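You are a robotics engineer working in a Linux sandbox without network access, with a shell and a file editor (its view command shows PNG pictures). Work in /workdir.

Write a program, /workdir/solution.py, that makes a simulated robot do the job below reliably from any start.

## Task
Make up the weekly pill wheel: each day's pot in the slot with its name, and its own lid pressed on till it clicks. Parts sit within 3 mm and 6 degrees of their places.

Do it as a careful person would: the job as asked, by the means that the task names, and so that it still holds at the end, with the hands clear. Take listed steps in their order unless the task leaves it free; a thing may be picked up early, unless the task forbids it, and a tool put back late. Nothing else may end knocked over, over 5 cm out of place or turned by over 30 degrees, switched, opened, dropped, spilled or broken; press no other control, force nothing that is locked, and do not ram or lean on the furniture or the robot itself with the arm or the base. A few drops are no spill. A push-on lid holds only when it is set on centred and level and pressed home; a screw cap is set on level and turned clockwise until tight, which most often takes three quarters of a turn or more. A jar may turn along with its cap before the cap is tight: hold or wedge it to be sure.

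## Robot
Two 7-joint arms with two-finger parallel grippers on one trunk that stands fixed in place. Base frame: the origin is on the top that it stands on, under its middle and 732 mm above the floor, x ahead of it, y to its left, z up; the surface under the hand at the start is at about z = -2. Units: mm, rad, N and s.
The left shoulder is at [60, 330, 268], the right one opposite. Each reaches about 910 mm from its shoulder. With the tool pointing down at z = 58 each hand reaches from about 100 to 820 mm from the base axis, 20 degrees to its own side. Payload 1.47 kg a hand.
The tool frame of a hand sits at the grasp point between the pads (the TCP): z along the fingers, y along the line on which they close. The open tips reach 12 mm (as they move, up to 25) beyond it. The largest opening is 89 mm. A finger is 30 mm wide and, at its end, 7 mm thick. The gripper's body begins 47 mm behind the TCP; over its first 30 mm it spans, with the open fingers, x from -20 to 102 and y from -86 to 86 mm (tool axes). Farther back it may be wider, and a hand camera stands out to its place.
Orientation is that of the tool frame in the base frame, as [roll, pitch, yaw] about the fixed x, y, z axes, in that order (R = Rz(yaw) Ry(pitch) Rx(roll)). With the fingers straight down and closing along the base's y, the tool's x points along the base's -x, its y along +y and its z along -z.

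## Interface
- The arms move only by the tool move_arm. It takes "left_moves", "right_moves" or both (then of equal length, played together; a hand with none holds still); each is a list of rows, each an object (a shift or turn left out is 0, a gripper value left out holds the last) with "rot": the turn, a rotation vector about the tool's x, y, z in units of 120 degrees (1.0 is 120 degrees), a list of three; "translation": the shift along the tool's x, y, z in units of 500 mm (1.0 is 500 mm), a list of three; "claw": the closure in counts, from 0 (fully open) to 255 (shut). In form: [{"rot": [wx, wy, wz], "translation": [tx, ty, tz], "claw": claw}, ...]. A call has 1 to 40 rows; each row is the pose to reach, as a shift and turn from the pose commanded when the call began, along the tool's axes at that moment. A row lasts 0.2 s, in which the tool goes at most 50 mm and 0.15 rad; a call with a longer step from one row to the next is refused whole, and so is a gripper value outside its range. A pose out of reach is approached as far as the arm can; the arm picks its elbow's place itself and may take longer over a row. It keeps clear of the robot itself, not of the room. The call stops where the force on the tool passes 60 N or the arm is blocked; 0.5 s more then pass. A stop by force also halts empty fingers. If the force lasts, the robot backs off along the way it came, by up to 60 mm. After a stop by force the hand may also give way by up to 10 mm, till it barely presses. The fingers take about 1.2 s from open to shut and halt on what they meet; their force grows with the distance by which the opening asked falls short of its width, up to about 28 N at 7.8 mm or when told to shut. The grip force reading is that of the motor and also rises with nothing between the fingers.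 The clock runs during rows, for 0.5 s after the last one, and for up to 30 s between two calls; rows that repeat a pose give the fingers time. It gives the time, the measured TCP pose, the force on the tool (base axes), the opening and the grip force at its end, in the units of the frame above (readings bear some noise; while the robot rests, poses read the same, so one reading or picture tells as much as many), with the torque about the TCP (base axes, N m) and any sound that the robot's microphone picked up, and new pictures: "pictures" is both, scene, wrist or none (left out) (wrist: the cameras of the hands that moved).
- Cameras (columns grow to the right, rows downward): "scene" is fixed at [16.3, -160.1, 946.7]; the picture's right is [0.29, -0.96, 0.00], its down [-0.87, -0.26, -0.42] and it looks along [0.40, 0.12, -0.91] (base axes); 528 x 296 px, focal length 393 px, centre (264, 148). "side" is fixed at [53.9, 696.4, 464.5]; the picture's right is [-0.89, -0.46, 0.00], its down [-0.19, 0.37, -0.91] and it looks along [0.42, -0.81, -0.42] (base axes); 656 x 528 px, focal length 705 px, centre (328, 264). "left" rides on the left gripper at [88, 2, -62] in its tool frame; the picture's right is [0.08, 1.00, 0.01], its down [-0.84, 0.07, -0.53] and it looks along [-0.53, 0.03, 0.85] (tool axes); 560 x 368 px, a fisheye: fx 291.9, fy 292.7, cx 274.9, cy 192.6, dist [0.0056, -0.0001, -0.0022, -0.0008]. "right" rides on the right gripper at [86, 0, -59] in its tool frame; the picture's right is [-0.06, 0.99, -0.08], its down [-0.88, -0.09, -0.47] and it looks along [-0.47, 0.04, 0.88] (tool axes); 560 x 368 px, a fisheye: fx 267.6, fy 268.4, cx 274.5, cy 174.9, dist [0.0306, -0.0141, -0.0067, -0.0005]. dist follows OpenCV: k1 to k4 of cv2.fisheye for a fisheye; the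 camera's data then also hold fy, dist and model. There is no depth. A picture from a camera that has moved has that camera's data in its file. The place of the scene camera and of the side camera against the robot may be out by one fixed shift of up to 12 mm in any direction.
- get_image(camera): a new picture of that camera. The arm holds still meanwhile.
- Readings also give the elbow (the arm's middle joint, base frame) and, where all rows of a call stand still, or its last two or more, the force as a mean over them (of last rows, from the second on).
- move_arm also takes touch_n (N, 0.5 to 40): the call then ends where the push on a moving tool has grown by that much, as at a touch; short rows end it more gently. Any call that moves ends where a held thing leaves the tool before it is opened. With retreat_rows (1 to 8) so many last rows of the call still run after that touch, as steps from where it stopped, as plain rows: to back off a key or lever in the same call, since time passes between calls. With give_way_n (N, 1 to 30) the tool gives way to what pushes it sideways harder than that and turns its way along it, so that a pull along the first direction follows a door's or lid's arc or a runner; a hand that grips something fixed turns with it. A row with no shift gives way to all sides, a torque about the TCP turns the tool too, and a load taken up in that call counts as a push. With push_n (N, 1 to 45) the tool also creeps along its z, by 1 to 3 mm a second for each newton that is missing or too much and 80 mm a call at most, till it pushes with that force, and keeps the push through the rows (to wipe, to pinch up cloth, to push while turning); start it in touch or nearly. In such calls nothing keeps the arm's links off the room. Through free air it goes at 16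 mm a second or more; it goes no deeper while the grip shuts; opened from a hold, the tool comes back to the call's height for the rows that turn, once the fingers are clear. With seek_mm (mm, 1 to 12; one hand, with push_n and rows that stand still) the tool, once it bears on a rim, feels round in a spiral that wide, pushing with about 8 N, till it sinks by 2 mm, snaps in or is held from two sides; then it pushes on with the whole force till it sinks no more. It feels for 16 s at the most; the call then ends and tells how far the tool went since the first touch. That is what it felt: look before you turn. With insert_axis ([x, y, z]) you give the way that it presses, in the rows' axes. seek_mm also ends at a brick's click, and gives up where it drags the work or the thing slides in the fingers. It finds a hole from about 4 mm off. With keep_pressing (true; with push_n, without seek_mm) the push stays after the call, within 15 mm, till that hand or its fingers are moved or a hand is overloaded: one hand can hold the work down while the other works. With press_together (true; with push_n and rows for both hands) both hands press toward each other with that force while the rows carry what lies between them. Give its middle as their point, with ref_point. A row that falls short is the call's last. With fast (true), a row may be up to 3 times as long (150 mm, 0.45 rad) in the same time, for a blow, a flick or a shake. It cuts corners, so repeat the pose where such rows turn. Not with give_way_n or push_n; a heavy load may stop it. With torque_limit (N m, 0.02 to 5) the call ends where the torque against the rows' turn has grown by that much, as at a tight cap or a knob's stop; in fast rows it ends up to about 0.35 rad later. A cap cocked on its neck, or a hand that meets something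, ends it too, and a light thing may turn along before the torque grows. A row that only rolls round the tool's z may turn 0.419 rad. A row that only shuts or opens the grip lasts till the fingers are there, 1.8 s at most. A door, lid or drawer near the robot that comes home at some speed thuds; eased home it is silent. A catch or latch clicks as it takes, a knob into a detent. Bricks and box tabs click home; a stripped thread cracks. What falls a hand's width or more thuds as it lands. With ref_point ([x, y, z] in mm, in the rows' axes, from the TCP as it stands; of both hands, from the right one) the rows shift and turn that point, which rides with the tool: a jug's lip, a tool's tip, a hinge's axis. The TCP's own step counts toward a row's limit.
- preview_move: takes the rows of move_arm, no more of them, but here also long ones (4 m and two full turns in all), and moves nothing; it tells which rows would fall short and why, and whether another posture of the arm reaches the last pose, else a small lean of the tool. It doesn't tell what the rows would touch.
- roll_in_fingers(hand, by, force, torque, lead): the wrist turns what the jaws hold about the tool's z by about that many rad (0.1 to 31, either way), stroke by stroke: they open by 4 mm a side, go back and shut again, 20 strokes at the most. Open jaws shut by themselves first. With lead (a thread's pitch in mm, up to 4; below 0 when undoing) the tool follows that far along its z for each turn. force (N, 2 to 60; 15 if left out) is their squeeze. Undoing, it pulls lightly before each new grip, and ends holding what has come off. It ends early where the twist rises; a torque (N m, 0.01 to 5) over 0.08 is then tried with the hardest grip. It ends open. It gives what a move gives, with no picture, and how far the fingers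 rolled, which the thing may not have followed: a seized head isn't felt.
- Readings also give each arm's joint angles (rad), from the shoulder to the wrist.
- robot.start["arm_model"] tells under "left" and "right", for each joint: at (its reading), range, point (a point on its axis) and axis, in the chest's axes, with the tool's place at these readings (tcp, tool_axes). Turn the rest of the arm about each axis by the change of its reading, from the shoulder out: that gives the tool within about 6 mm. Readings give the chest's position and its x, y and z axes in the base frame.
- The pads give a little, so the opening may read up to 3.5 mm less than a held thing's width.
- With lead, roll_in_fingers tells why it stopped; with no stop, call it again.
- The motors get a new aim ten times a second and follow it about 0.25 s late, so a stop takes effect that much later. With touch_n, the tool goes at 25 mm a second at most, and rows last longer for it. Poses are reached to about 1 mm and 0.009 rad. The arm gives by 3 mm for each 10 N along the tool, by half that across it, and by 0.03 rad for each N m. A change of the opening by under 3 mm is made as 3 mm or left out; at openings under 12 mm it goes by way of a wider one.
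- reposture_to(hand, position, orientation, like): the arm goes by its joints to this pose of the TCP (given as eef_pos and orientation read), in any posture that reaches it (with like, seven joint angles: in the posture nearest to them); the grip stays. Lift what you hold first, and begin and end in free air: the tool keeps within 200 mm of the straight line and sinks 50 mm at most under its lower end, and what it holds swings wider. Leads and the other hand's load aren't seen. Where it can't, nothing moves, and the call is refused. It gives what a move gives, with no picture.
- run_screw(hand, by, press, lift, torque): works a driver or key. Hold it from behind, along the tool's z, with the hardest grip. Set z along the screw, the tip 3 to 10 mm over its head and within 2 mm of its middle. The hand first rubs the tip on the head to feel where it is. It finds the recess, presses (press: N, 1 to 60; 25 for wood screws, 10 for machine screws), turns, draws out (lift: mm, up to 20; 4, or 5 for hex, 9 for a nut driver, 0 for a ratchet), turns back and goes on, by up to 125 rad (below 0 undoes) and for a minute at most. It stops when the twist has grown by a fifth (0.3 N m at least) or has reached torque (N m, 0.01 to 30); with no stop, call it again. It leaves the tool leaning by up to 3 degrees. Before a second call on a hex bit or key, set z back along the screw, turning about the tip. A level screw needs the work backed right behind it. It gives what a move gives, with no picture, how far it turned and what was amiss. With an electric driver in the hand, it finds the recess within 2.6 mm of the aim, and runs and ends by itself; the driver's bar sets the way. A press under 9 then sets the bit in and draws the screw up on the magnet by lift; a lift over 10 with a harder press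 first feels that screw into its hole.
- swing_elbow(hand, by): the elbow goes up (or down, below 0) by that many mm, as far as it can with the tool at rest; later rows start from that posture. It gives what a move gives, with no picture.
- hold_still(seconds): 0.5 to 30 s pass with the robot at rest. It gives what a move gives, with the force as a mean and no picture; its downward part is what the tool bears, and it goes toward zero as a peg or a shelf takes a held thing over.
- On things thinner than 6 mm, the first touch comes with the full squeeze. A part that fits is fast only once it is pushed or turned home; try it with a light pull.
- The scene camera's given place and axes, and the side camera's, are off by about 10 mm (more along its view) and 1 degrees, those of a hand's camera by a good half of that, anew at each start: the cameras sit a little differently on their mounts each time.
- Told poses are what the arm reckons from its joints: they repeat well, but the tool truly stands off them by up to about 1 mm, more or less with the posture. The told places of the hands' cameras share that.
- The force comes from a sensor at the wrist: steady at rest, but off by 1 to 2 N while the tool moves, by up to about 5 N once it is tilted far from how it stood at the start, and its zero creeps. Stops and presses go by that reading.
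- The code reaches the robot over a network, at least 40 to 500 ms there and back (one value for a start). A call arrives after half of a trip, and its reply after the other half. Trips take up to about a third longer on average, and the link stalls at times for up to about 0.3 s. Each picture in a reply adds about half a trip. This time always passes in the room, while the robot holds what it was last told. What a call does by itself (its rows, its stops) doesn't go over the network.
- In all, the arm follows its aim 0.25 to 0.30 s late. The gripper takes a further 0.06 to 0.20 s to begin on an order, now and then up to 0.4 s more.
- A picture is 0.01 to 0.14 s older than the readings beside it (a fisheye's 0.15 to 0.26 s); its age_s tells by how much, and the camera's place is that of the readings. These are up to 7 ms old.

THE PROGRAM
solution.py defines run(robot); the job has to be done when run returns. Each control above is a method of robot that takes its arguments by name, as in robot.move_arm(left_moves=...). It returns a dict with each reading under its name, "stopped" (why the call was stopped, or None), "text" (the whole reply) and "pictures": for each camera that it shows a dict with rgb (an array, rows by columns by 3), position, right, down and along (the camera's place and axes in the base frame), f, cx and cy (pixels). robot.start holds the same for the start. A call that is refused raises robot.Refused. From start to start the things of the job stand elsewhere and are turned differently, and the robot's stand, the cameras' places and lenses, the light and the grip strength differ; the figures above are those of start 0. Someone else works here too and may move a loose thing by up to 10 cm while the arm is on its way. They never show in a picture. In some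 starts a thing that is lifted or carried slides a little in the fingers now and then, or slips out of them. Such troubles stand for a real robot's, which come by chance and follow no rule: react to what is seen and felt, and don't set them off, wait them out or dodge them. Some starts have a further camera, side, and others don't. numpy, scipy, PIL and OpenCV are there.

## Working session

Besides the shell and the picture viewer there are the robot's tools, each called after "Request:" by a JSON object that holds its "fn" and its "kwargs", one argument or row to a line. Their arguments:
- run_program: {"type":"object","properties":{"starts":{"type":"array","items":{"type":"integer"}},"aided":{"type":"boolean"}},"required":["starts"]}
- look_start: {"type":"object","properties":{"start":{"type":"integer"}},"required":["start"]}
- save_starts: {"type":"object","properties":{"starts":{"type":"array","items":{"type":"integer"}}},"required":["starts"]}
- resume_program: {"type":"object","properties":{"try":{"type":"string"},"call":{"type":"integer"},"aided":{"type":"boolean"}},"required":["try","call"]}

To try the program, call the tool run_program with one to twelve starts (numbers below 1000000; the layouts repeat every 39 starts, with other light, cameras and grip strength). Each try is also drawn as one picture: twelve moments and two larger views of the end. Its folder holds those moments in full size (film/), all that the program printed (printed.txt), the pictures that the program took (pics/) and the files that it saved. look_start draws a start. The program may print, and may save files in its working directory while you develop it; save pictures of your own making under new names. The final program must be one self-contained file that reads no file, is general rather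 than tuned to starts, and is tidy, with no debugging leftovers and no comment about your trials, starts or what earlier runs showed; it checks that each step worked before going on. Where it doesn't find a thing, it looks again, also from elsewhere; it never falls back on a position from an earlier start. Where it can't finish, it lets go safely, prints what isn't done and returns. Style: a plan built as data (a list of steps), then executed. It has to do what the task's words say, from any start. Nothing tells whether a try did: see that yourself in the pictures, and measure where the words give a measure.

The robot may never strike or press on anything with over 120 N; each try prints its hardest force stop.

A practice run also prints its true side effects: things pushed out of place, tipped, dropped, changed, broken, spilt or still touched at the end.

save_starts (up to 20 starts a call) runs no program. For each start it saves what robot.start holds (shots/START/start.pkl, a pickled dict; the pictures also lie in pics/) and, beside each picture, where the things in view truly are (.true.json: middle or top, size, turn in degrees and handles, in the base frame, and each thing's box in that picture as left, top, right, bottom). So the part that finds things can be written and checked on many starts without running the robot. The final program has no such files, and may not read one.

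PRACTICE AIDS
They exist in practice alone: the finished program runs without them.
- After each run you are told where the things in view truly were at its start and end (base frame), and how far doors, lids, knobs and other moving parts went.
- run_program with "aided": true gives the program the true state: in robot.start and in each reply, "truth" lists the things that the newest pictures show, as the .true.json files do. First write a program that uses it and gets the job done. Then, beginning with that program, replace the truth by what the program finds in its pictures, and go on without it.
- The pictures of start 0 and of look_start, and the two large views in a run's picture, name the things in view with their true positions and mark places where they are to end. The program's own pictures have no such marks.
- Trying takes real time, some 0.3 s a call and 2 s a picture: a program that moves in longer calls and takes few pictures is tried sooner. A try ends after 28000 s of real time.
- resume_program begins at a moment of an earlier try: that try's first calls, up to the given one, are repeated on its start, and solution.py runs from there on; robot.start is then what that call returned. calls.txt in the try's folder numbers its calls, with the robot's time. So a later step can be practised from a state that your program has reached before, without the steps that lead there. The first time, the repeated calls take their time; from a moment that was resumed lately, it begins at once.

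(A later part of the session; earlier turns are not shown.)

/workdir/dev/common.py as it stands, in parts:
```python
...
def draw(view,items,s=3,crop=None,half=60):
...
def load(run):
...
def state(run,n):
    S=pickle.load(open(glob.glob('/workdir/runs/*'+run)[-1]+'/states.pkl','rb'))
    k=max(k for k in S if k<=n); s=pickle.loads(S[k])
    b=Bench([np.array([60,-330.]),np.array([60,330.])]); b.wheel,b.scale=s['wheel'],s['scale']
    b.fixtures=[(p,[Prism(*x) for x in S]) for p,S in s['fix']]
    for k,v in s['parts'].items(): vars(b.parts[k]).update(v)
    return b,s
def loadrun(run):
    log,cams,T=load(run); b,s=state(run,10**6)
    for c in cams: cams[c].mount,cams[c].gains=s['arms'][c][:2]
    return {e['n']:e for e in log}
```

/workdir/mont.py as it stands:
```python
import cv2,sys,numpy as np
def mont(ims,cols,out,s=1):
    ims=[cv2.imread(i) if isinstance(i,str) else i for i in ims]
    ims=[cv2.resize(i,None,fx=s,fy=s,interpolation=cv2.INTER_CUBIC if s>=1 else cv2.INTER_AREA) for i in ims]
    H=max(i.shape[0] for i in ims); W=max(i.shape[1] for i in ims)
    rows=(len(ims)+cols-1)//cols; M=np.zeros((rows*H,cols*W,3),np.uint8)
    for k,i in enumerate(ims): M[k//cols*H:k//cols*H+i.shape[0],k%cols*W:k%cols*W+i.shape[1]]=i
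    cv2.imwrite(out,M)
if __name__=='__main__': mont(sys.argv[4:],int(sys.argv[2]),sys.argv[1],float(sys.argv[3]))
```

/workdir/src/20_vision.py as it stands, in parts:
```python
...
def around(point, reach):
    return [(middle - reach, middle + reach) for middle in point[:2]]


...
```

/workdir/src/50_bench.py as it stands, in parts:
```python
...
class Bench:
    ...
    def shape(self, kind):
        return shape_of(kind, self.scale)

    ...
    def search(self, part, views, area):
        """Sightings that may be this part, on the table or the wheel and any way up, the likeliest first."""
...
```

```bash
cd /workdir && cat > dev/t40.py <<'E'
exec(open('/workdir/dev/common.py').read())
run='022_start170'
L=loadrun(run)
print([ (n,e['cam']) for n,e in L.items() if 150<n<215])
b,s=state(run,181)
p=b.parts['pot',3]
print(p.pose, p.last_place, b.table,b.scale)
E
OMP_NUM_THREADS=1 python dev/t40.py; sed -n '1,400p' runs/022_start170/calls.txt | awk 'NR>330 && NR<400' | cut -c1-200; cat dev/trace.py
```

```text
[(151, 'right'), (164, 'right'), (167, 'right'), (170, 'right'), (173, 'right'), (176, 'right'), (178, 'right'), (186, 'right'), (189, 'right'), (192, 'right'), (195, 'right'), (198, 'right'), (200, 'right'), (208, 'right'), (211, 'right'), (214, 'right')]
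None [ 396.85068032 -417.07651285  108.0212363 ] -8.06543109553471 0.9286306553512662
331 487.9 s preview_move
332 492.2 s move_arm
333 493.2 s move_arm
334 493.3 s get_image
335 494.9 s move_arm
336 495.0 s get_image
337 497.3 s move_arm
338 499.5 s move_arm
339 499.9 s preview_move
340 505.5 s move_arm
341 505.6 s get_image
342 507.2 s move_arm
343 507.3 s get_image
344 509.8 s move_arm
345 511.1 s move_arm
346 512.9 s move_arm
347 513.0 s preview_move
348 521.0 s move_arm
349 521.0 s get_image
350 525.3 s move_arm
351 526.9 s move_arm
352 529.2 s move_arm
353 529.3 s get_image
354 529.8 s preview_move
355 536.4 s move_arm
356 536.5 s preview_move
357 539.1 s move_arm
358 539.1 s get_image
359 540.8 s move_arm
360 540.9 s get_image
361 543.5 s move_arm
362 544.9 s move_arm
363 546.7 s move_arm
364 546.8 s preview_move
365 548.8 s move_arm
366 548.8 s get_image
367 553.2 s move_arm
368 554.7 s move_arm
369 556.9 s move_arm
370 556.9 s get_image
371 557.6 s preview_move
372 561.4 s move_arm
373 561.5 s get_image
374 563.1 s move_arm
375 563.2 s get_image
376 566.1 s move_arm
377 567.7 s move_arm
378 569.5 s move_arm
379 569.5 s preview_move
380 573.1 s move_arm
381 573.1 s get_image
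382 576.8 s move_arm
383 578.6 s move_arm
384 580.4 s move_arm
385 581.6 s move_arm
386 583.6 s move_arm
387 585.4 s move_arm
388 585.9 s preview_move
389 591.5 s move_arm
390 591.5 s get_image
391 593.1 s move_arm
392 593.2 s get_image
393 595.6 s move_arm
394 597.0 s move_arm
395 598.8 s move_arm
396 598.9 s preview_move
397 603.1 s move_arm
398 603.1 s get_image
399 606.8 s move_arm


_run=run
def run(robot):
    import builtins, traceback
    robot=Logged(robot); out=open('trace.txt','w'); t0=time.time()
    def say(*a): builtins.print(robot.n,'%.0f'%robot.last['clock'],*a,file=out,flush=True)
    def hook(cls,name,after=None,before=None):
        f=getattr(cls,name)
        def g(*a,**k):
            if before: before(*a,**k)
            r=f(*a,**k)
            if after: after(r,*a,**k)
            return r
        setattr(cls,name,g)
    def pr(*a): say('PRINT',*a); builtins.print(robot.n,*a)
    globals()['print']=pr
    def snap(job,tag):
        robot.tag=tag; b=job.bench
        robot.states[robot.n]=pickle.dumps(dict(tag=tag,wheel=b.wheel,scale=b.scale,fix=[(p,[(s.outline,s.bottom,s.top) for s in S]) for p,S in b.fixtures],parts={k:dict(vars(p)) for k,p in b.parts.items()},arms={a.name:(a.camera.mount,a.camera.gains,a.aim,a.calibrated,a.parked) for a in job.arms}))
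    def step(job,s): say('=====',s.title,'real %.0f'%(time.time()-t0)); snap(job,s.title)
    hook(Job,'attempt',before=step)
    hook(Job,'recover',lambda r,job,*a:snap(job,robot.tag))
    globals()['say']=say
    def moved(r,A,poses,gap=None,**k):
        m=untwist(inv(poses[-1])@A.pose)
        if k or r or A.sounds[-1] or len(poses)==1 or norm(m[:3])>2 or A.reading('elbow')[2]<230: say(' move',A.name[0],len(poses),k or '',fmt(m[:3]),'F',fmt(A.reading('force')),'gap',A.gap,A.sounds[-1],(A.reply['stopped'] or '')[11:100],'LOW ELBOW' if A.reading('elbow')[2]<230 else '')
    hook(Arm,'move',moved)
    hook(Arm,'reaches',lambda r,A,*l,**k: r or say(' noreach',A.name[0],robot.text[:170]))
    def true_pose(b,part):
        t=robot.truth.get('%s %s'%(DAYS[part.day].lower(),part.kind))
        if t and t['n']==robot.n: return shift(*t['centre'])@turn(z=math.radians(t['yaw']-90))@shift(z=(16 if part.kind=='pot' else -4.55)*b.scale)
    def fitted(r,b,part,guess,*a,**k):
        t=true_pose(b,part)
        say(' fit',part,fmt(inv(guess)@r.pose),'%.2f'%r.support,r.count,*(() if t is None else ('err',(r.pose-t)[:3,3].round(1))))
    hook(Bench,'fit',fitted)
    hook(Bench,'track_wheel',lambda r,b,*a: say(' wheel',r and round(r,1),fmt(b.wheel)))
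    def brief(pose): return None if pose is None else ' '.join(map(str,np.r_[pose[:3,3],57.3*tilt_of(pose)].round().astype(int)))
    hook(Bench,'find_parts',lambda r,b,*a,**k: say(' found',' | '.join('%s%s %s'%(DAYS[p.day][:2],p.kind,brief(p.pose)) for p in b.parts.values())))
    hook(Bench,'search',lambda r,b,part,v,a: say(' search',part,len(v),[(brief(s.pose),round(s.support,2)) for s in r[:4]]))
    hook(Arm,'straighten_at',lambda r,A,p: say(' posture',A.name,r,A.reading('joint angles').round(1)),lambda A,p: say(' twisted',A.name,A.reading('joint angles').round(1)))
    hook(Job,'choose_grasp',lambda r,job,part,*a: say(' grasp',r[0].name,r[1].name,r[3],fmt(part.pose[:3,3]),'tilt %.0f'%(57.3*tilt_of(part.pose))))
    hook(Job,'calibrate',lambda r,job,A,*a: say(' calib',A.name,fmt(A.camera.mount),job.bench.scale,fmt(job.bench.wheel)))
    hook(Job,'lower',lambda r,*a: say(' left %.1f'%r))
    hook(Job,'set_aside',before=lambda job,*a:say(' set aside'))
    hook(Job,'set_down',before=lambda job,path,tool:say(' set down',brief(tool@job.load.hold),'lean %.0f'%(180-57.3*tilt_of(tool))))
    try: (resume if 'resume' in globals() else _run)(robot)
    except Exception: say(traceback.format_exc()); pr('CRASH',traceback.format_exc()[-200:])
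    finally: robot.save()
```

```bash
cd /workdir && cat > dev/t40.py <<'E'
exec(open('/workdir/dev/common.py').read())
run='022_start170'
L=loadrun(run)
b,s=state(run,181)
p=b.parts['pot',3]
views=[L[n]['view'] for n in (170,173)]
seen=b.search(p,views,around(np.array([410,-405,13.]),70))
pose=seen[0].pose
fit=b.fit(p,pose,(2.5, 2.5, 1.5, 0.06, 0.06, 0.06),[L[176]['view'],L[178]['view']])
print(fit.pose.round(2),fit.support)
ims=[]
for n in (170,173,176,178):
    v=L[n]['view']
    ims.append(draw(v,[],3,pose[:3,3],60))
for n in (170,173,176,178):
    v=L[n]['view']
    ims.append(draw(v,[(b.shape('pot'),fit.pose)],3,pose[:3,3],60))
cv2.imwrite('v/a170.png',np.vstack([np.hstack(ims[:4]),np.hstack(ims[4:])]))
pickle.dump(fit.pose,open('dev/p170.pkl','wb'))
E
OMP_NUM_THREADS=1 python dev/t40.py; sed -n 95,226p src/10_geometry.py
```

```text
[[-1.0000e-02  6.7000e-01 -7.4000e-01  4.0951e+02]
 [-1.0000e-02 -7.4000e-01 -6.7000e-01 -4.0539e+02]
 [-1.0000e+00  0.0000e+00  1.0000e-02  1.3860e+01]
 [ 0.0000e+00  0.0000e+00  0.0000e+00  1.0000e+00]] 0.48618211649821585
class Prism:
    """A convex upright prism over an anticlockwise outline."""

    def __init__(self, outline, bottom, top):
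        self.outline, self.bottom, self.top = np.array(outline, float), bottom, top
        run = np.roll(self.outline, -1, 0) - self.outline
        sides = unit(np.c_[run[:, 1], -run[:, 0], np.zeros(len(run))])
        self.normals = np.vstack([sides, UP, -UP])
        self.offsets = np.r_[(sides[:, :2] * self.outline).sum(1), top, -bottom]
        self.corners = np.array([(*p, z) for z in (bottom, top) for p in self.outline])

    def edges(self):
        """Each edge in the form that Shape takes."""
        count = len(self.outline)
        for i in range(count):
            a, b, side = self.outline[i], self.outline[(i + 1) % count], self.normals[i]
            yield (*a, self.top), (*b, self.top), side, UP, None
            yield (*a, self.bottom), (*b, self.bottom), side, -UP, None
            if self.top - self.bottom > 5:
                yield (*a, self.bottom), (*a, self.top), side, self.normals[(i - 1) % count], None

    def hides(self, points, eye, margin):
        room = self.offsets + margin - points @ self.normals.T
        pace = (eye - points) @ self.normals.T
        hit = room / np.where(abs(pace) < 1e-9, 1e-9, pace)
        return np.where(pace < 0, hit, 0).max(1) < np.where(pace >= 0, hit, 1).min(1)

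    def distance(self, points):
        return (points @ self.normals.T - self.offsets).max(-1)


def box(x0, x1, y0, y1, z0, z1):
    return Prism([(x0, y0), (x1, y0), (x1, y1), (x0, y1)], z0, z1)


def trapezoid(inset=0.0):
    depth, width = HALF_DEPTH - inset, HALF_WIDTH - inset / math.cos(SECTOR / 2)
    flare = depth * math.tan(SECTOR / 2)
    return np.array([(-depth, flare - width), (depth, -flare - width),
                     (depth, width + flare), (-depth, width - flare)])


def along_outline(outline, height, step):
    return np.array([(*(a + (b - a) * t), height) for a, b in zip(outline, np.roll(outline, -1, 0))
                     for t in np.linspace(0.1, 0.9, max(2, int(norm(b - a) / step)))])


def chroma(rgb):
    """Colour without brightness: the length tells the saturation, the direction the hue."""
    axes = np.array([[2, -1, -1], [0, 3 ** 0.5, -3 ** 0.5]], np.float32).T / 6 ** 0.5
    return rgb @ axes / (rgb.mean(-1, keepdims=True) + 12)


class Shape:
    """Points along a thing's edges, with what a picture should show across each of them.

    An edge is (start, end, normal, normal, inside), where inside is the way in which (brightness,
    chroma) changes on stepping onto the thing, or None for the thing's own colour.
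    """

    def __init__(self, edges, solids, scale, step, skin=()):
        rows = []
        for a, b, first, second, inside in edges:
            a, b = np.array(a, float), np.array(b, float)
            length = norm(b - a)
            for t in np.linspace(1.2 / length, 1 - 1.2 / length, max(2, int(length / step))):
                rows.append([(a + (b - a) * t) * scale, (b - a) / length, first, second,
                             np.zeros(3) if inside is None else inside])
        self.points, self.tangents, self.first, self.second, self.inside = np.array(rows).swapaxes(0, 1)
        self.tinted = ~self.inside.any(1)
        self.solids = [Prism(s.outline * scale, s.bottom * scale, s.top * scale) for s in solids]
        self.corners = np.vstack([s.corners for s in self.solids])
        self.skin = np.array(skin) * scale


BRIGHT = np.array([1.0, 0.0, 0.0])


def marking(a, b, inside, steepness=0.2):
    """An edge that is seen from above, with the outside on the right of the way from a to b."""
    out = unit(np.cross(np.subtract(b, a), UP))
    return a, b, unit(UP + 0.01 * out), unit(UP + steepness * out), inside


@lru_cache(maxsize=None)
def shape_of(kind, scale, step=2.0):
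    if kind == "pot":
        body = Prism(trapezoid(), 0.8 - POT_HEIGHT, 0)
        mouth = np.c_[trapezoid(WALL), np.zeros(4)]
        edges = [*body.edges(), *(marking(mouth[i], mouth[i - 1], BRIGHT, 0) for i in range(4))]
        return Shape(edges, [body], scale, step, along_outline(trapezoid(WALL / 2), 0, 3))
    if kind == "lid":
        plate, plug = Prism(trapezoid(), 0, PLATE), Prism(trapezoid(WALL + 1), -PLUG, 0)
        knob = box(KNOB_X - KNOB_HALF[0], KNOB_X + KNOB_HALF[0], -KNOB_HALF[1], KNOB_HALF[1], PLATE, KNOB_TOP)
        edges = [*plate.edges(), *(edge for edge in knob.edges() if edge[3][2] > -1)]
        edges += [(a, b, unit(0.6 * side - UP), -UP, None) for a, b, side, end, _ in plug.edges() if end[2] == -1]
        return Shape(edges, [plate, knob, plug], scale, step, along_outline(trapezoid(2.0), PLATE, 3))
    edges, solids, ridge = [], [], FRAME_HEIGHT - 1.4
    for day in range(7):
        slot, spoke = turn(z=-day * SECTOR)[:3, :3], turn(z=(0.5 - day) * SECTOR)[:3, :3]
        label = unit(np.r_[0.5, unit(chroma(DAY_RGB[day]))])
        for axes, a, b, inside, steepness in (
                (slot, (LABEL_OUTER, 4 - LABEL_HALF, 0), (LABEL_OUTER, LABEL_HALF - 4, 0), label, 0),
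                (slot, (LABEL_INNER, -LABEL_HALF, 0), (LABEL_OUTER, -LABEL_HALF, 0), label, 0),
                (slot, (LABEL_OUTER, LABEL_HALF, 0), (LABEL_INNER, LABEL_HALF, 0), label, 0),
                (slot, (RIM_INNER, 25, ridge), (RIM_INNER, -25, ridge), BRIGHT, 0.9),
                (slot, (RIM_OUTER, -28, ridge), (RIM_OUTER, 28, ridge), BRIGHT, 0.9),
                (slot, (HUB, -10, ridge - 1.1), (HUB, 10, ridge - 1.1), BRIGHT, 0.9),
                (spoke, (31, -1.6, ridge), (64, -1.6, ridge), BRIGHT, 0.9),
                (spoke, (64, 1.6, ridge), (31, 1.6, ridge), BRIGHT, 0.9)):
            edges.append(marking(axes @ a, axes @ b, inside, steepness))
        wall = [(r, side * r * math.tan(SECTOR / 2), 0)
                for r, side in ((RIM_INNER, -1), (RIM_OUTER, -1), (RIM_OUTER, 1), (RIM_INNER, 1))]
        solids.append(Prism((wall @ slot.T)[:, :2], 0, ridge))
    return Shape(edges, solids, scale, 2.5)


def tip_reach(gap):
    """How far the fingertips stand beyond the TCP at this opening."""
    return float(np.interp(gap, (0, 10, 20, 30, 42, 54, 70, 89), (24.3, 24.9, 25.1, 24.8, 23.8, 22.2, 18.6, 12)))


def finger_solids(gap):
    """Pads, ribs and knuckles in the tool frame."""
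    tip, solids = tip_reach(gap), []
    for side in (-1, 1):
        for half, thick, low, high in ((15, 6.5, 45, 0), (8, 13, 45, 2), (15, 42, 75, 45)):
            y0, y1 = sorted((side * gap / 2, side * (gap / 2 + thick)))
            solids.append(box(-half, half, y0, y1, tip - low, tip - high))
    return solids
```

View /workdir/v/a170.png

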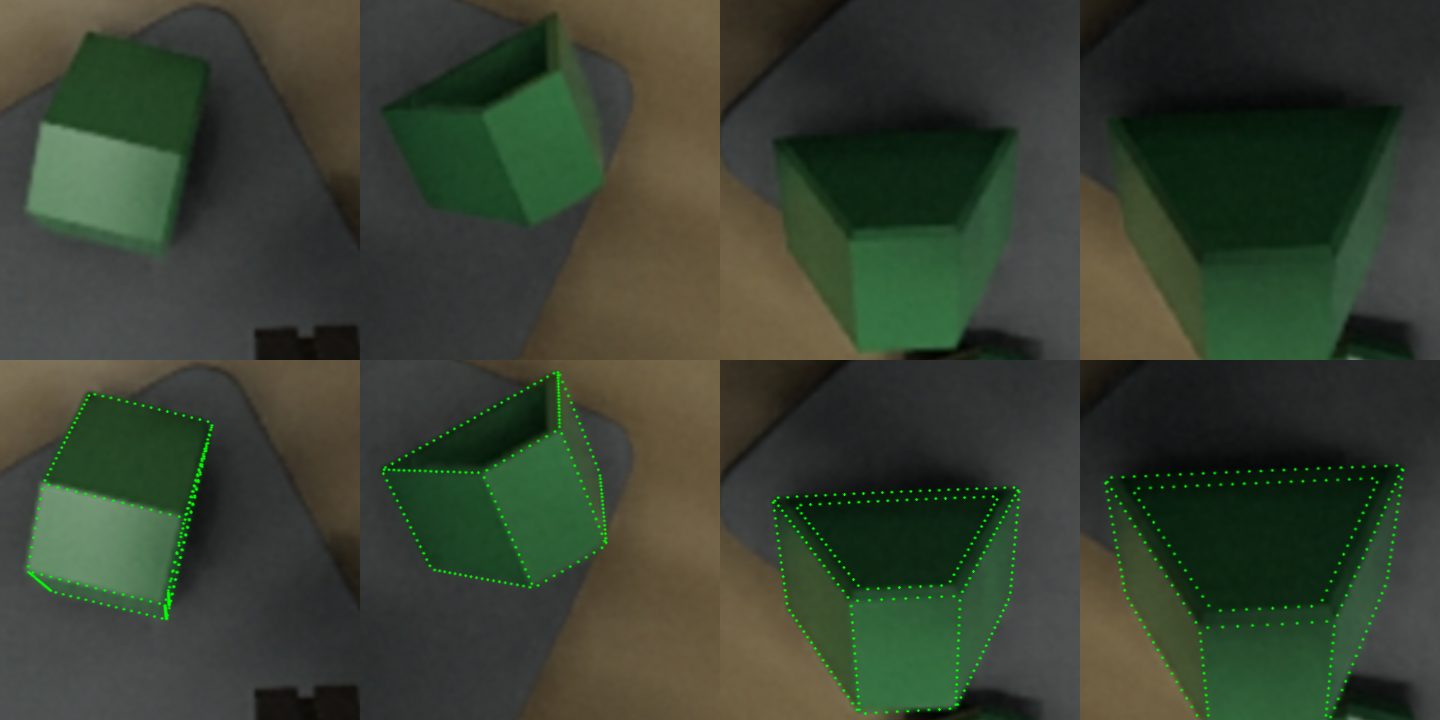

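```bash
cd /workdir; sed -n 1,45p src/10_geometry.py; for f in runs/*/trace.txt; do grep -n -A12 "grasp .*corners.*tilt [6-9][0-9]" $f | grep -v " fit " | head -9 | sed "s|^|$(basename $(dirname $f)) |" | cut -c1-150; done | head -150
```

```text
"""Makes up the weekly pill wheel: every pot into its day's slot, then every lid onto its pot.

The hand cameras are calibrated on the wheel, the parts are found by fitting their known shapes to
the pictures, and every grasp, insertion and click is checked before the next step begins.
Lengths are in mm, angles in rad; poses are 4 x 4 matrices in the base frame.
"""
import itertools
import math
from dataclasses import dataclass, field
from functools import lru_cache

import cv2
import numpy as np
from scipy import ndimage
from scipy.optimize import least_squares, linear_sum_assignment
from scipy.spatial import ConvexHull
from scipy.spatial.transform import Rotation

DAYS = ("Monday", "Tuesday", "Wednesday", "Thursday", "Friday", "Saturday", "Sunday")
DAY_RGB = np.array([(145, 53, 50), (170, 98, 50), (173, 146, 48), (50, 110, 62),
                    (46, 78, 136), (94, 62, 124), (186, 117, 147)], np.float32)

# Shapes at scale 1. A part's origin is the middle of the plane where pot and lid meet; its x points
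# to the long side and its z up. The wheel's origin is the middle of the slots' floor, x to Monday.
SECTOR = 2 * math.pi / 7
HALF_DEPTH, HALF_WIDTH, POT_HEIGHT, WALL = 16.95, 18.15, 32.0, 3.1
LONG_SIDE = 2 * (HALF_WIDTH + HALF_DEPTH * math.tan(SECTOR / 2))
PLUG, PLATE, KNOB_TOP, KNOB_X, KNOB_HALF = 6.0, 2.8, 15.1, -5.4, (8.2, 5.75)
DISC_RADIUS, DISC_HEIGHT, FRAME_HEIGHT = 90.0, 24.0, 10.0
HUB, SLOT_MIDDLE, RIM_INNER, RIM_OUTER = 25.5, 43.1, 60.7, 64.3
LABEL_INNER, LABEL_OUTER, LABEL_HALF = 67.0, 84.7, 22.1

UP = np.array([0.0, 0.0, 1.0])
inv = np.linalg.inv
norm = np.linalg.norm


class Trouble(Exception):
    """A step did not work out; the message says how."""


# ---------------------------------------------------------------------------------------- geometry

def wrap(angle):
    return (angle + math.pi) % (2 * math.pi) - math.pi
012_start103 354:452 730  grasp left ('corners', 1, np.float64(0.15)) False [358.69 387.41 8.70] tilt 90
012_start103 358-457 743  move l 12 {'touch_n': 4} [0.53 0.19 -0.48] F [0.50 0.60 0.20] gap 57.6   
012_start103 359-458 744  move l 1  [0.25 0.19 -1.02] F [-0.50 0.30 3.50] gap 48.5   
012_start103 360-459 747  set aside
012_start103 363-460 747 PRINT Trying to seat the Monday pot: there is no room to set the Monday pot down
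012_start103 364-461 750  set aside
012_start96 32:118 185  grasp left ('corners', 1, np.float64(0.15)) False [392.08 393.73 21.77] tilt 90
012_start96 36-123 197  move l 13 {'touch_n': 4} [-0.20 0.46 0.11] F [0.20 0.40 0.10] gap 58.8   
012_start96 37-124 199  move l 1  [-0.11 0.34 0.02] F [-3.10 0.00 6.50] gap 48.6   
012_start96 38-125 201  set aside
012_start96 41-126 201 PRINT Trying to seat the Monday pot: there is no room to set the Monday pot down
012_start96 42-127 205  set aside
012_start98 26:101 174  grasp left ('corners', 1, np.float64(0.15)) False [415.45 337.61 20.68] tilt 87
012_start98 30-105 182 PRINT Trying to seat the Monday pot: the Monday pot is not where it was seen
012_start98 31-112 194  search the Monday pot 2 [('476 383 16 90', 0.61)]
012_start98 32-118 200  search the Monday pot 2 [('476 383 16 90', 0.6)]
012_start98 33:119 200  grasp left ('corners', 1, np.float64(0.15)) False [475.79 382.89 15.96] tilt 90
012_start98 37-124 212  move l 13 {'touch_n': 4} [0.05 0.04 0.24] F [0.00 0.20 0.20] gap 57.7   
012_start98 38-125 214  move l 1  [-0.08 0.06 0.12] F [-0.10 0.40 0.00] gap 47.2   
012_start98 39-126 216  set aside
012_start98 42-127 216 PRINT Trying to seat the Monday pot: there is no room to set the Monday pot down
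013_start100 85:178 331  grasp left ('corners', 1, np.float64(0.15)) False [145.59 150.13 10.66] tilt 89
013_start100 86-179 335  move l 12  [0.59 -0.04 1.08] F [0.00 0.20 0.30] gap 59.2 thud  
013_start100 90-183 341  move l 12 {'touch_n': 4} [0.51 -0.77 0.15] F [0.30 -0.10 0.30] gap 59.2   
013_start100 91-184 343  move l 1  [0.43 -0.72 0.03] F [0.20 0.00 0.30] gap 49.2   
013_start100 92-185 345  set aside
013_start100 95-187 345  set down 143 138 28 41 lean 40
013_start100 96-189 356  move l 20 {'touch_n': 3} [-3.15 0.22 -2.72] F [0.20 -0.10 1.60] gap 49.2  row 20 (left hand): the force on the tool changed b
013_start100 97-190 358  move l 1  [-0.95 0.21 -0.12] F [0.20 -0.10 1.80] gap 60.0   
013_start99 130:250 432  grasp right ('corners', -1, np.float64(0.75)) False [378.55 -283.36 20.52] tilt 91
013_start99 134-255 441  move r 13 {'touch_n': 4} [-0.40 -0.04 -0.09] F [-0.60 0.10 0.90] gap 58.5   
013_start99 135-256 443  move r 1  [0.27 -0.02 -0.15] F [-0.40 -0.30 1.00] gap 50.7   
013_start99 136-257 445  set aside
013_start99 139-259 445  set down 402 -297 29 8 lean 40
013_start99 140-261 454  move r 20 {'touch_n': 3} [-6.81 -0.33 -8.27] F [-0.60 0.10 1.60] gap 50.4  row 17 (right hand): the force on the tool changed
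013_start99 141-262 455  move r 1  [-0.39 -0.42 -0.59] F [-0.60 -0.20 1.10] gap 58.5   
013_start99 142-264 458  grasp right ('wall', 1, 0, 0) True [401.37 -296.82 34.89] tilt 8
018_start114 80:169 273  grasp left ('corners', -1, 0, np.float64(0.0)) False [157.19 149.30 17.95] tilt 90
018_start114 84-174 282  move l 12 {'touch_n': 4} [-0.32 -0.50 -5.92] F [-0.50 0.40 1.30] gap 63.2  row 12 (left hand): the force on the tool changed 
018_start114 85-175 283  move l 1  [-1.81 1.12 -3.60] F [-0.90 0.20 8.20] gap 48.4   
018_start114 86-176 285  set aside
018_start114 89-178 285  set down 254 51 37 21 lean 69
018_start114 90-180 295  move l 20 {'touch_n': 3} [9.10 -0.98 -4.24] F [-1.10 0.20 1.60] gap 48.4  row 17 (left hand): the force on the tool changed b
018_start114 91-181 296  move l 1  [0.53 -0.61 -0.58] F [-1.10 0.10 0.90] gap 63.2   
018_start114 92-182 298  move l 10  [-67.47 -0.72 36.83] F [-1.30 0.20 0.50] gap 63.2   
022_start170 76:174 267  grasp right ('corners', -1, 0, np.float64(-0.15)) False [409.69 -405.21 13.51] tilt 89
022_start170 80-179 278  move r 14 {'touch_n': 4} [-0.06 0.04 -0.36] F [-0.80 0.60 1.60] gap 56.7  row 15 (right hand): the force on the tool changed 
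022_start170 81-180 280  move r 1  [-0.63 -1.08 -2.70] F [-1.30 -1.10 7.60] gap 45.9   
022_start170 82-181 281  move r 6  [1.34 0.51 39.49] F [0.10 0.20 0.00] gap 14.3  row 4 (right hand): the held thing left the tool; the commanded pose
022_start170 83-181 281 PRINT Trying to seat the Thursday pot: the arm was stopped: stopped in row 4 (right hand): the held thing left the tool; the c
022_start170 84-182 283  move r 1  [-0.71 0.40 1.23] F [-0.10 0.10 0.10] gap 56.7   
022_start170 85-189 291  search the Thursday pot 2 [('431 -386 13 90', np.float64(0.54))]
022_start170 86-195 296  search the Thursday pot 2 [('409 -405 13 89', np.float64(0.56))]
022_start170 87:196 296  grasp right ('corners', -1, 0, np.float64(-0.15)) False [409.30 -405.06 13.05] tilt 89
```

```bash
cd /workdir && python - <<'E'
import json,glob
for f in glob.glob('shots/14/pics/*true.json')[:4]:
    d=json.load(open(f))
    print(f)
    for t in (d if isinstance(d,list) else d.get('things',d)):
        if 'lid' not in t['name']: print('  ',{k:v for k,v in t.items() if k!='box'})
E
```

```text
shots/14/pics/000_side.true.json
   {'name': 'pill wheel base', 'centre': [373.0, -109.0, 9.0], 'size': [167.0, 167.0, 32.0], 'yaw': -109.0, 'tilt': 0, 'foot_top_z': [-7.0, 24.0]}
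   {'name': 'monday pot', 'centre': [417.0, 210.0, 14.0], 'size': [49.0, 32.0, 30.0], 'yaw': -24.0, 'tilt': 0, 'foot_top_z': [-1.0, 28.0]}
   {'name': 'tuesday pot', 'centre': [216.0, 61.0, 10.0], 'size': [49.0, 32.0, 30.0], 'yaw': 42.0, 'tilt': 12, 'foot_top_z': [-10.0, 31.0]}
   {'name': 'wednesday pot', 'centre': [326.0, 91.0, 14.0], 'size': [49.0, 32.0, 30.0], 'yaw': -30.0, 'tilt': 0, 'foot_top_z': [-1.0, 28.0]}
   {'name': 'thursday pot', 'centre': [395.0, -418.0, 14.0], 'size': [49.0, 32.0, 30.0], 'yaw': 132.0, 'tilt': 0, 'foot_top_z': [-1.0, 28.0]}
   {'name': 'friday pot', 'centre': [163.0, 138.0, 8.0], 'size': [49.0, 32.0, 30.0], 'yaw': 168.0, 'tilt': 0, 'foot_top_z': [-7.0, 23.0]}
   {'name': 'saturday pot', 'centre': [524.0, 205.0, 8.0], 'size': [49.0, 32.0, 30.0], 'yaw': -93.0, 'tilt': 0, 'foot_top_z': [-7.0, 23.0]}
   {'name': 'sunday pot', 'centre': [298.0, -268.0, 14.0], 'size': [49.0, 32.0, 30.0], 'yaw': -96.0, 'tilt': 0, 'foot_top_z': [-1.0, 28.0]}
   {'name': 'pill wheel leaflet', 'centre': [608.0, -120.0, 131.0], 'size': [437.0, 200.0, 276.0], 'yaw': -95.0, 'tilt': 0, 'foot_top_z': [-7.0, 269.0]}
shots/14/pics/000_scene.true.json
   {'name': 'pill wheel base', 'centre': [373.0, -109.0, 9.0], 'size': [167.0, 167.0, 32.0], 'yaw': -109.0, 'tilt': 0, 'foot_top_z': [-7.0, 24.0]}
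   {'name': 'monday pot', 'centre': [417.0, 210.0, 14.0], 'size': [49.0, 32.0, 30.0], 'yaw': -24.0, 'tilt': 0, 'foot_top_z': [-1.0, 28.0]}
   {'name': 'tuesday pot', 'centre': [216.0, 61.0, 10.0], 'size': [49.0, 32.0, 30.0], 'yaw': 42.0, 'tilt': 12, 'foot_top_z': [-10.0, 31.0]}
   {'name': 'wednesday pot', 'centre': [326.0, 91.0, 14.0], 'size': [49.0, 32.0, 30.0], 'yaw': -30.0, 'tilt': 0, 'foot_top_z': [-1.0, 28.0]}
   {'name': 'thursday pot', 'centre': [395.0, -418.0, 14.0], 'size': [49.0, 32.0, 30.0], 'yaw': 132.0, 'tilt': 0, 'foot_top_z': [-1.0, 28.0]}
   {'name': 'friday pot', 'centre': [163.0, 138.0, 8.0], 'size': [49.0, 32.0, 30.0], 'yaw': 168.0, 'tilt': 0, 'foot_top_z': [-7.0, 23.0]}
   {'name': 'saturday pot', 'centre': [524.0, 205.0, 8.0], 'size': [49.0, 32.0, 30.0], 'yaw': -93.0, 'tilt': 0, 'foot_top_z': [-7.0, 23.0]}
   {'name': 'sunday pot', 'centre': [298.0, -268.0, 14.0], 'size': [49.0, 32.0, 30.0], 'yaw': -96.0, 'tilt': 0, 'foot_top_z': [-1.0, 28.0]}
   {'name': 'pill wheel leaflet', 'centre': [608.0, -120.0, 131.0], 'size': [437.0, 200.0, 276.0], 'yaw': -95.0, 'tilt': 0, 'foot_top_z': [-7.0, 269.0]}
shots/14/pics/000_right.true.json
   {'name': 'pill wheel base', 'centre': [373.0, -109.0, 9.0], 'size': [167.0, 167.0, 32.0], 'yaw': -109.0, 'tilt': 0, 'foot_top_z': [-7.0, 24.0]}
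   {'name': 'monday pot', 'centre': [417.0, 210.0, 14.0], 'size': [49.0, 32.0, 30.0], 'yaw': -24.0, 'tilt': 0, 'foot_top_z': [-1.0, 28.0]}
   {'name': 'tuesday pot', 'centre': [216.0, 61.0, 10.0], 'size': [49.0, 32.0, 30.0], 'yaw': 42.0, 'tilt': 12, 'foot_top_z': [-10.0, 31.0]}
   {'name': 'wednesday pot', 'centre': [326.0, 91.0, 14.0], 'size': [49.0, 32.0, 30.0], 'yaw': -30.0, 'tilt': 0, 'foot_top_z': [-1.0, 28.0]}
   {'name': 'thursday pot', 'centre': [395.0, -418.0, 14.0], 'size': [49.0, 32.0, 30.0], 'yaw': 132.0, 'tilt': 0, 'foot_top_z': [-1.0, 28.0]}
   {'name': 'friday pot', 'centre': [163.0, 138.0, 8.0], 'size': [49.0, 32.0, 30.0], 'yaw': 168.0, 'tilt': 0, 'foot_top_z': [-7.0, 23.0]}
   {'name': 'saturday pot', 'centre': [524.0, 205.0, 8.0], 'size': [49.0, 32.0, 30.0], 'yaw': -93.0, 'tilt': 0, 'foot_top_z': [-7.0, 23.0]}
   {'name': 'sunday pot', 'centre': [298.0, -268.0, 14.0], 'size': [49.0, 32.0, 30.0], 'yaw': -96.0, 'tilt': 0, 'foot_top_z': [-1.0, 28.0]}
   {'name': 'pill wheel leaflet', 'centre': [608.0, -120.0, 131.0], 'size': [437.0, 200.0, 276.0], 'yaw': -95.0, 'tilt': 0, 'foot_top_z': [-7.0, 269.0]}
shots/14/pics/000_left.true.json
   {'name': 'pill wheel base', 'centre': [373.0, -109.0, 9.0], 'size': [167.0, 167.0, 32.0], 'yaw': -109.0, 'tilt': 0, 'foot_top_z': [-7.0, 24.0]}
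   {'name': 'monday pot', 'centre': [417.0, 210.0, 14.0], 'size': [49.0, 32.0, 30.0], 'yaw': -24.0, 'tilt': 0, 'foot_top_z': [-1.0, 28.0]}
   {'name': 'tuesday pot', 'centre': [216.0, 61.0, 10.0], 'size': [49.0, 32.0, 30.0], 'yaw': 42.0, 'tilt': 12, 'foot_top_z': [-10.0, 31.0]}
   {'name': 'wednesday pot', 'centre': [326.0, 91.0, 14.0], 'size': [49.0, 32.0, 30.0], 'yaw': -30.0, 'tilt': 0, 'foot_top_z': [-1.0, 28.0]}
   {'name': 'thursday pot', 'centre': [395.0, -418.0, 14.0], 'size': [49.0, 32.0, 30.0], 'yaw': 132.0, 'tilt': 0, 'foot_top_z': [-1.0, 28.0]}
   {'name': 'friday pot', 'centre': [163.0, 138.0, 8.0], 'size': [49.0, 32.0, 30.0], 'yaw': 168.0, 'tilt': 0, 'foot_top_z': [-7.0, 23.0]}
   {'name': 'saturday pot', 'centre': [524.0, 205.0, 8.0], 'size': [49.0, 32.0, 30.0], 'yaw': -93.0, 'tilt': 0, 'foot_top_z': [-7.0, 23.0]}
   {'name': 'sunday pot', 'centre': [298.0, -268.0, 14.0], 'size': [49.0, 32.0, 30.0], 'yaw': -96.0, 'tilt': 0, 'foot_top_z': [-1.0, 28.0]}
   {'name': 'pill wheel leaflet', 'centre': [608.0, -120.0, 131.0], 'size': [437.0, 200.0, 276.0], 'yaw': -95.0, 'tilt': 0, 'foot_top_z': [-7.0, 269.0]}
```

```bash
cd /workdir && ls dev; grep -l "def resume" dev/*.py | head; cat $(grep -l "def resume" dev/*.py | tail -1); cat dbuild.sh dev/devlog.py dev/ed.py; sed -n 185,215p runs/022_start170/calls.txt
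```

```text
cal17.pkl
cal40.pkl
cal45.pkl
cal48.pkl
cal51.pkl
cal55.pkl
cal57.pkl
cal59.pkl
cal63.pkl
cal64.pkl
cal71.pkl
cal73.pkl
cal74.pkl
cal75.pkl
cal76.pkl
common.py
devlog.py
e1.py
e10.py
e11.py
e12.py
e13.py
e2.py
e3.py
e4.py
e5.py
e6.py
e7.py
e8.py
e9.py
ed.py
exp1.py
exp2.py
exp3.py
geo0.py
leaf.pkl
lib0.py
meas_pot.py
meas_wheel.py
o1.txt
o2.txt
p170.pkl
slides.py
src_012
sum.py
t1.py
t10.py
t11.py
t12.py
t13.py
t14.py
t15.py
t16.py
t17.py
t18.py
t19.py
t2.py
t20.py
t21.py
t22.py
t23.out
t23.py
t24.py
t25.py
t26.py
t27.py
t28.py
t29.py
t3.py
t30.py
t4.py
t40.py
t5.py
t6.py
t7.py
t8.py
t9.py
tr.sh
trace.py
x_tumble.py
xw.npy
dev/x_tumble.py

def resume(robot):
    job=Job(robot); job.work_through(PLAN[:2]); b=job.bench
    def tip(key,lean,way,height):
        part=b.parts[key]; job.recover(); job.pick_up(part,6); load=job.load; arm=load.arm; corners=b.shape(part.kind).corners; opts=[]
        for rank,spot in enumerate(b.free_spots(part)):
            for yaw in np.arange(8)*math.pi/4:
                tool=turn(z=yaw)@turn(lean*math.cos(way),lean*math.sin(way))@inv(load.hold)
                tool=shift(*spot)@shift(z=height-carry_points(tool@load.hold,corners)[:,2].min())@tool
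                opts.append((job.strain(arm,tool,load.grasp.gap+12,b.obstacles(part))+.1*rank+abs(spot[1]-arm.side*100)/100+abs(spot[0]-400)/20,tool))
        for tool, in cheapest(opts,40):
            path=next(job.routes(arm,arm.aim,shift(z=60)@tool,arm.gap,load),None)
            if path and arm.reaches(path,[tool]):
                say('TIP',key); arm.go(path); arm.line(tool); arm.grip(load.grasp.gap+8); arm.line(arm.aim@shift(z=-30)); job.let_go(); part.lose(part.pose); return
        say('no tip',key); job.set_aside()
    for day in (0,1,4):
        part=b.parts['lid',day]
        try: tip(('lid',day),1.55,(0,4,1,5,3,7,2)[day]*math.pi/4,70); job.recover(); job.find_again(part)
        except Trouble as t: say('tip trouble',t)
    undone = job.work_through(PLAN[2:])
    for _ in range(2):
        if undone:
            undone = job.work_through([step for step in PLAN if step.title in undone or step.closing])
    print(undone)
#!/bin/bash
./build.sh src/*.py dev/devlog.py dev/trace.py "$@"
import pickle, time
class Logged:
    def __init__(s,robot): s.r=robot; s.start=robot.start; s.Refused=robot.Refused; s.log=[]; s.n=0; s.last=robot.start; s.tag=''; s.truth={}; s.states={}; s.note(robot.start)
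    def note(s,r):
        for t in r.get('truth') or []: s.truth[t['name']]=dict(t,n=s.n)
    def __getattr__(s,name):
        def f(**kw):
            s.n+=1; r=getattr(s.r,name)(**kw); s.note(r); s.text=r.get('text','')
            if 'clock' in r: s.last=r
            for cam,p in (r.get('pictures') or {}).items():
                p=dict(p); p['rgb']=cv2.imencode('.png',np.asarray(p['rgb']))[1]
                s.log.append(dict(n=s.n,tag=s.tag,cam=cam,pic=p,truth=r.get('truth'),last={k:v for k,v in s.last.items() if k not in('pictures','truth','text','arm_model')}))
            return r
        return f
    def save(s): pickle.dump(s.log,open('log.pkl','wb')); pickle.dump(s.states,open('states.pkl','wb'))
def fmt(v): 
    v=np.array(v,float)
    if v.shape==(4,4): v=untwist(v)*[1,1,1,57.3,57.3,57.3]
    return '['+' '.join('%.2f'%a for a in v)+']'
def sub(path,old,new):
    p='/workdir/src/'+path; s=open(p).read(); assert s.count(old)==1,(s.count(old),old); open(p,'w').write(s.replace(old,new))
def between(path,a,b,new):
    p='/workdir/src/'+path; s=open(p).read(); assert s.count(a)==1,(s.count(a),a); i=s.index(a); j=s.index(b,i+len(a)) if b else len(s); open(p,'w').write(s[:i]+new+s[j:])
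G,V,F,M,B,J='10_geometry.py 20_vision.py 30_finding.py 40_motion.py 50_bench.py 60_job.py'.split()
185 288.5 s move_arm
186 288.5 s get_image
187 288.6 s preview_move
188 290.6 s move_arm
189 290.6 s get_image
190 291.7 s preview_move
191 293.7 s move_arm
192 293.7 s get_image
193 293.8 s preview_move
194 295.8 s move_arm
195 295.8 s get_image
196 296.7 s preview_move
197 301.5 s move_arm
198 301.6 s get_image
199 303.0 s move_arm
200 303.1 s get_image
201 306.4 s move_arm
202 307.7 s move_arm
203 308.8 s move_arm
204 310.6 s move_arm
205 312.6 s move_arm
206 312.6 s preview_move
207 316.2 s move_arm
208 316.3 s get_image
209 316.4 s preview_move
210 318.4 s move_arm
211 318.4 s get_image
212 319.7 s preview_move
213 321.7 s move_arm
214 321.7 s get_image
215 321.9 s preview_move
```

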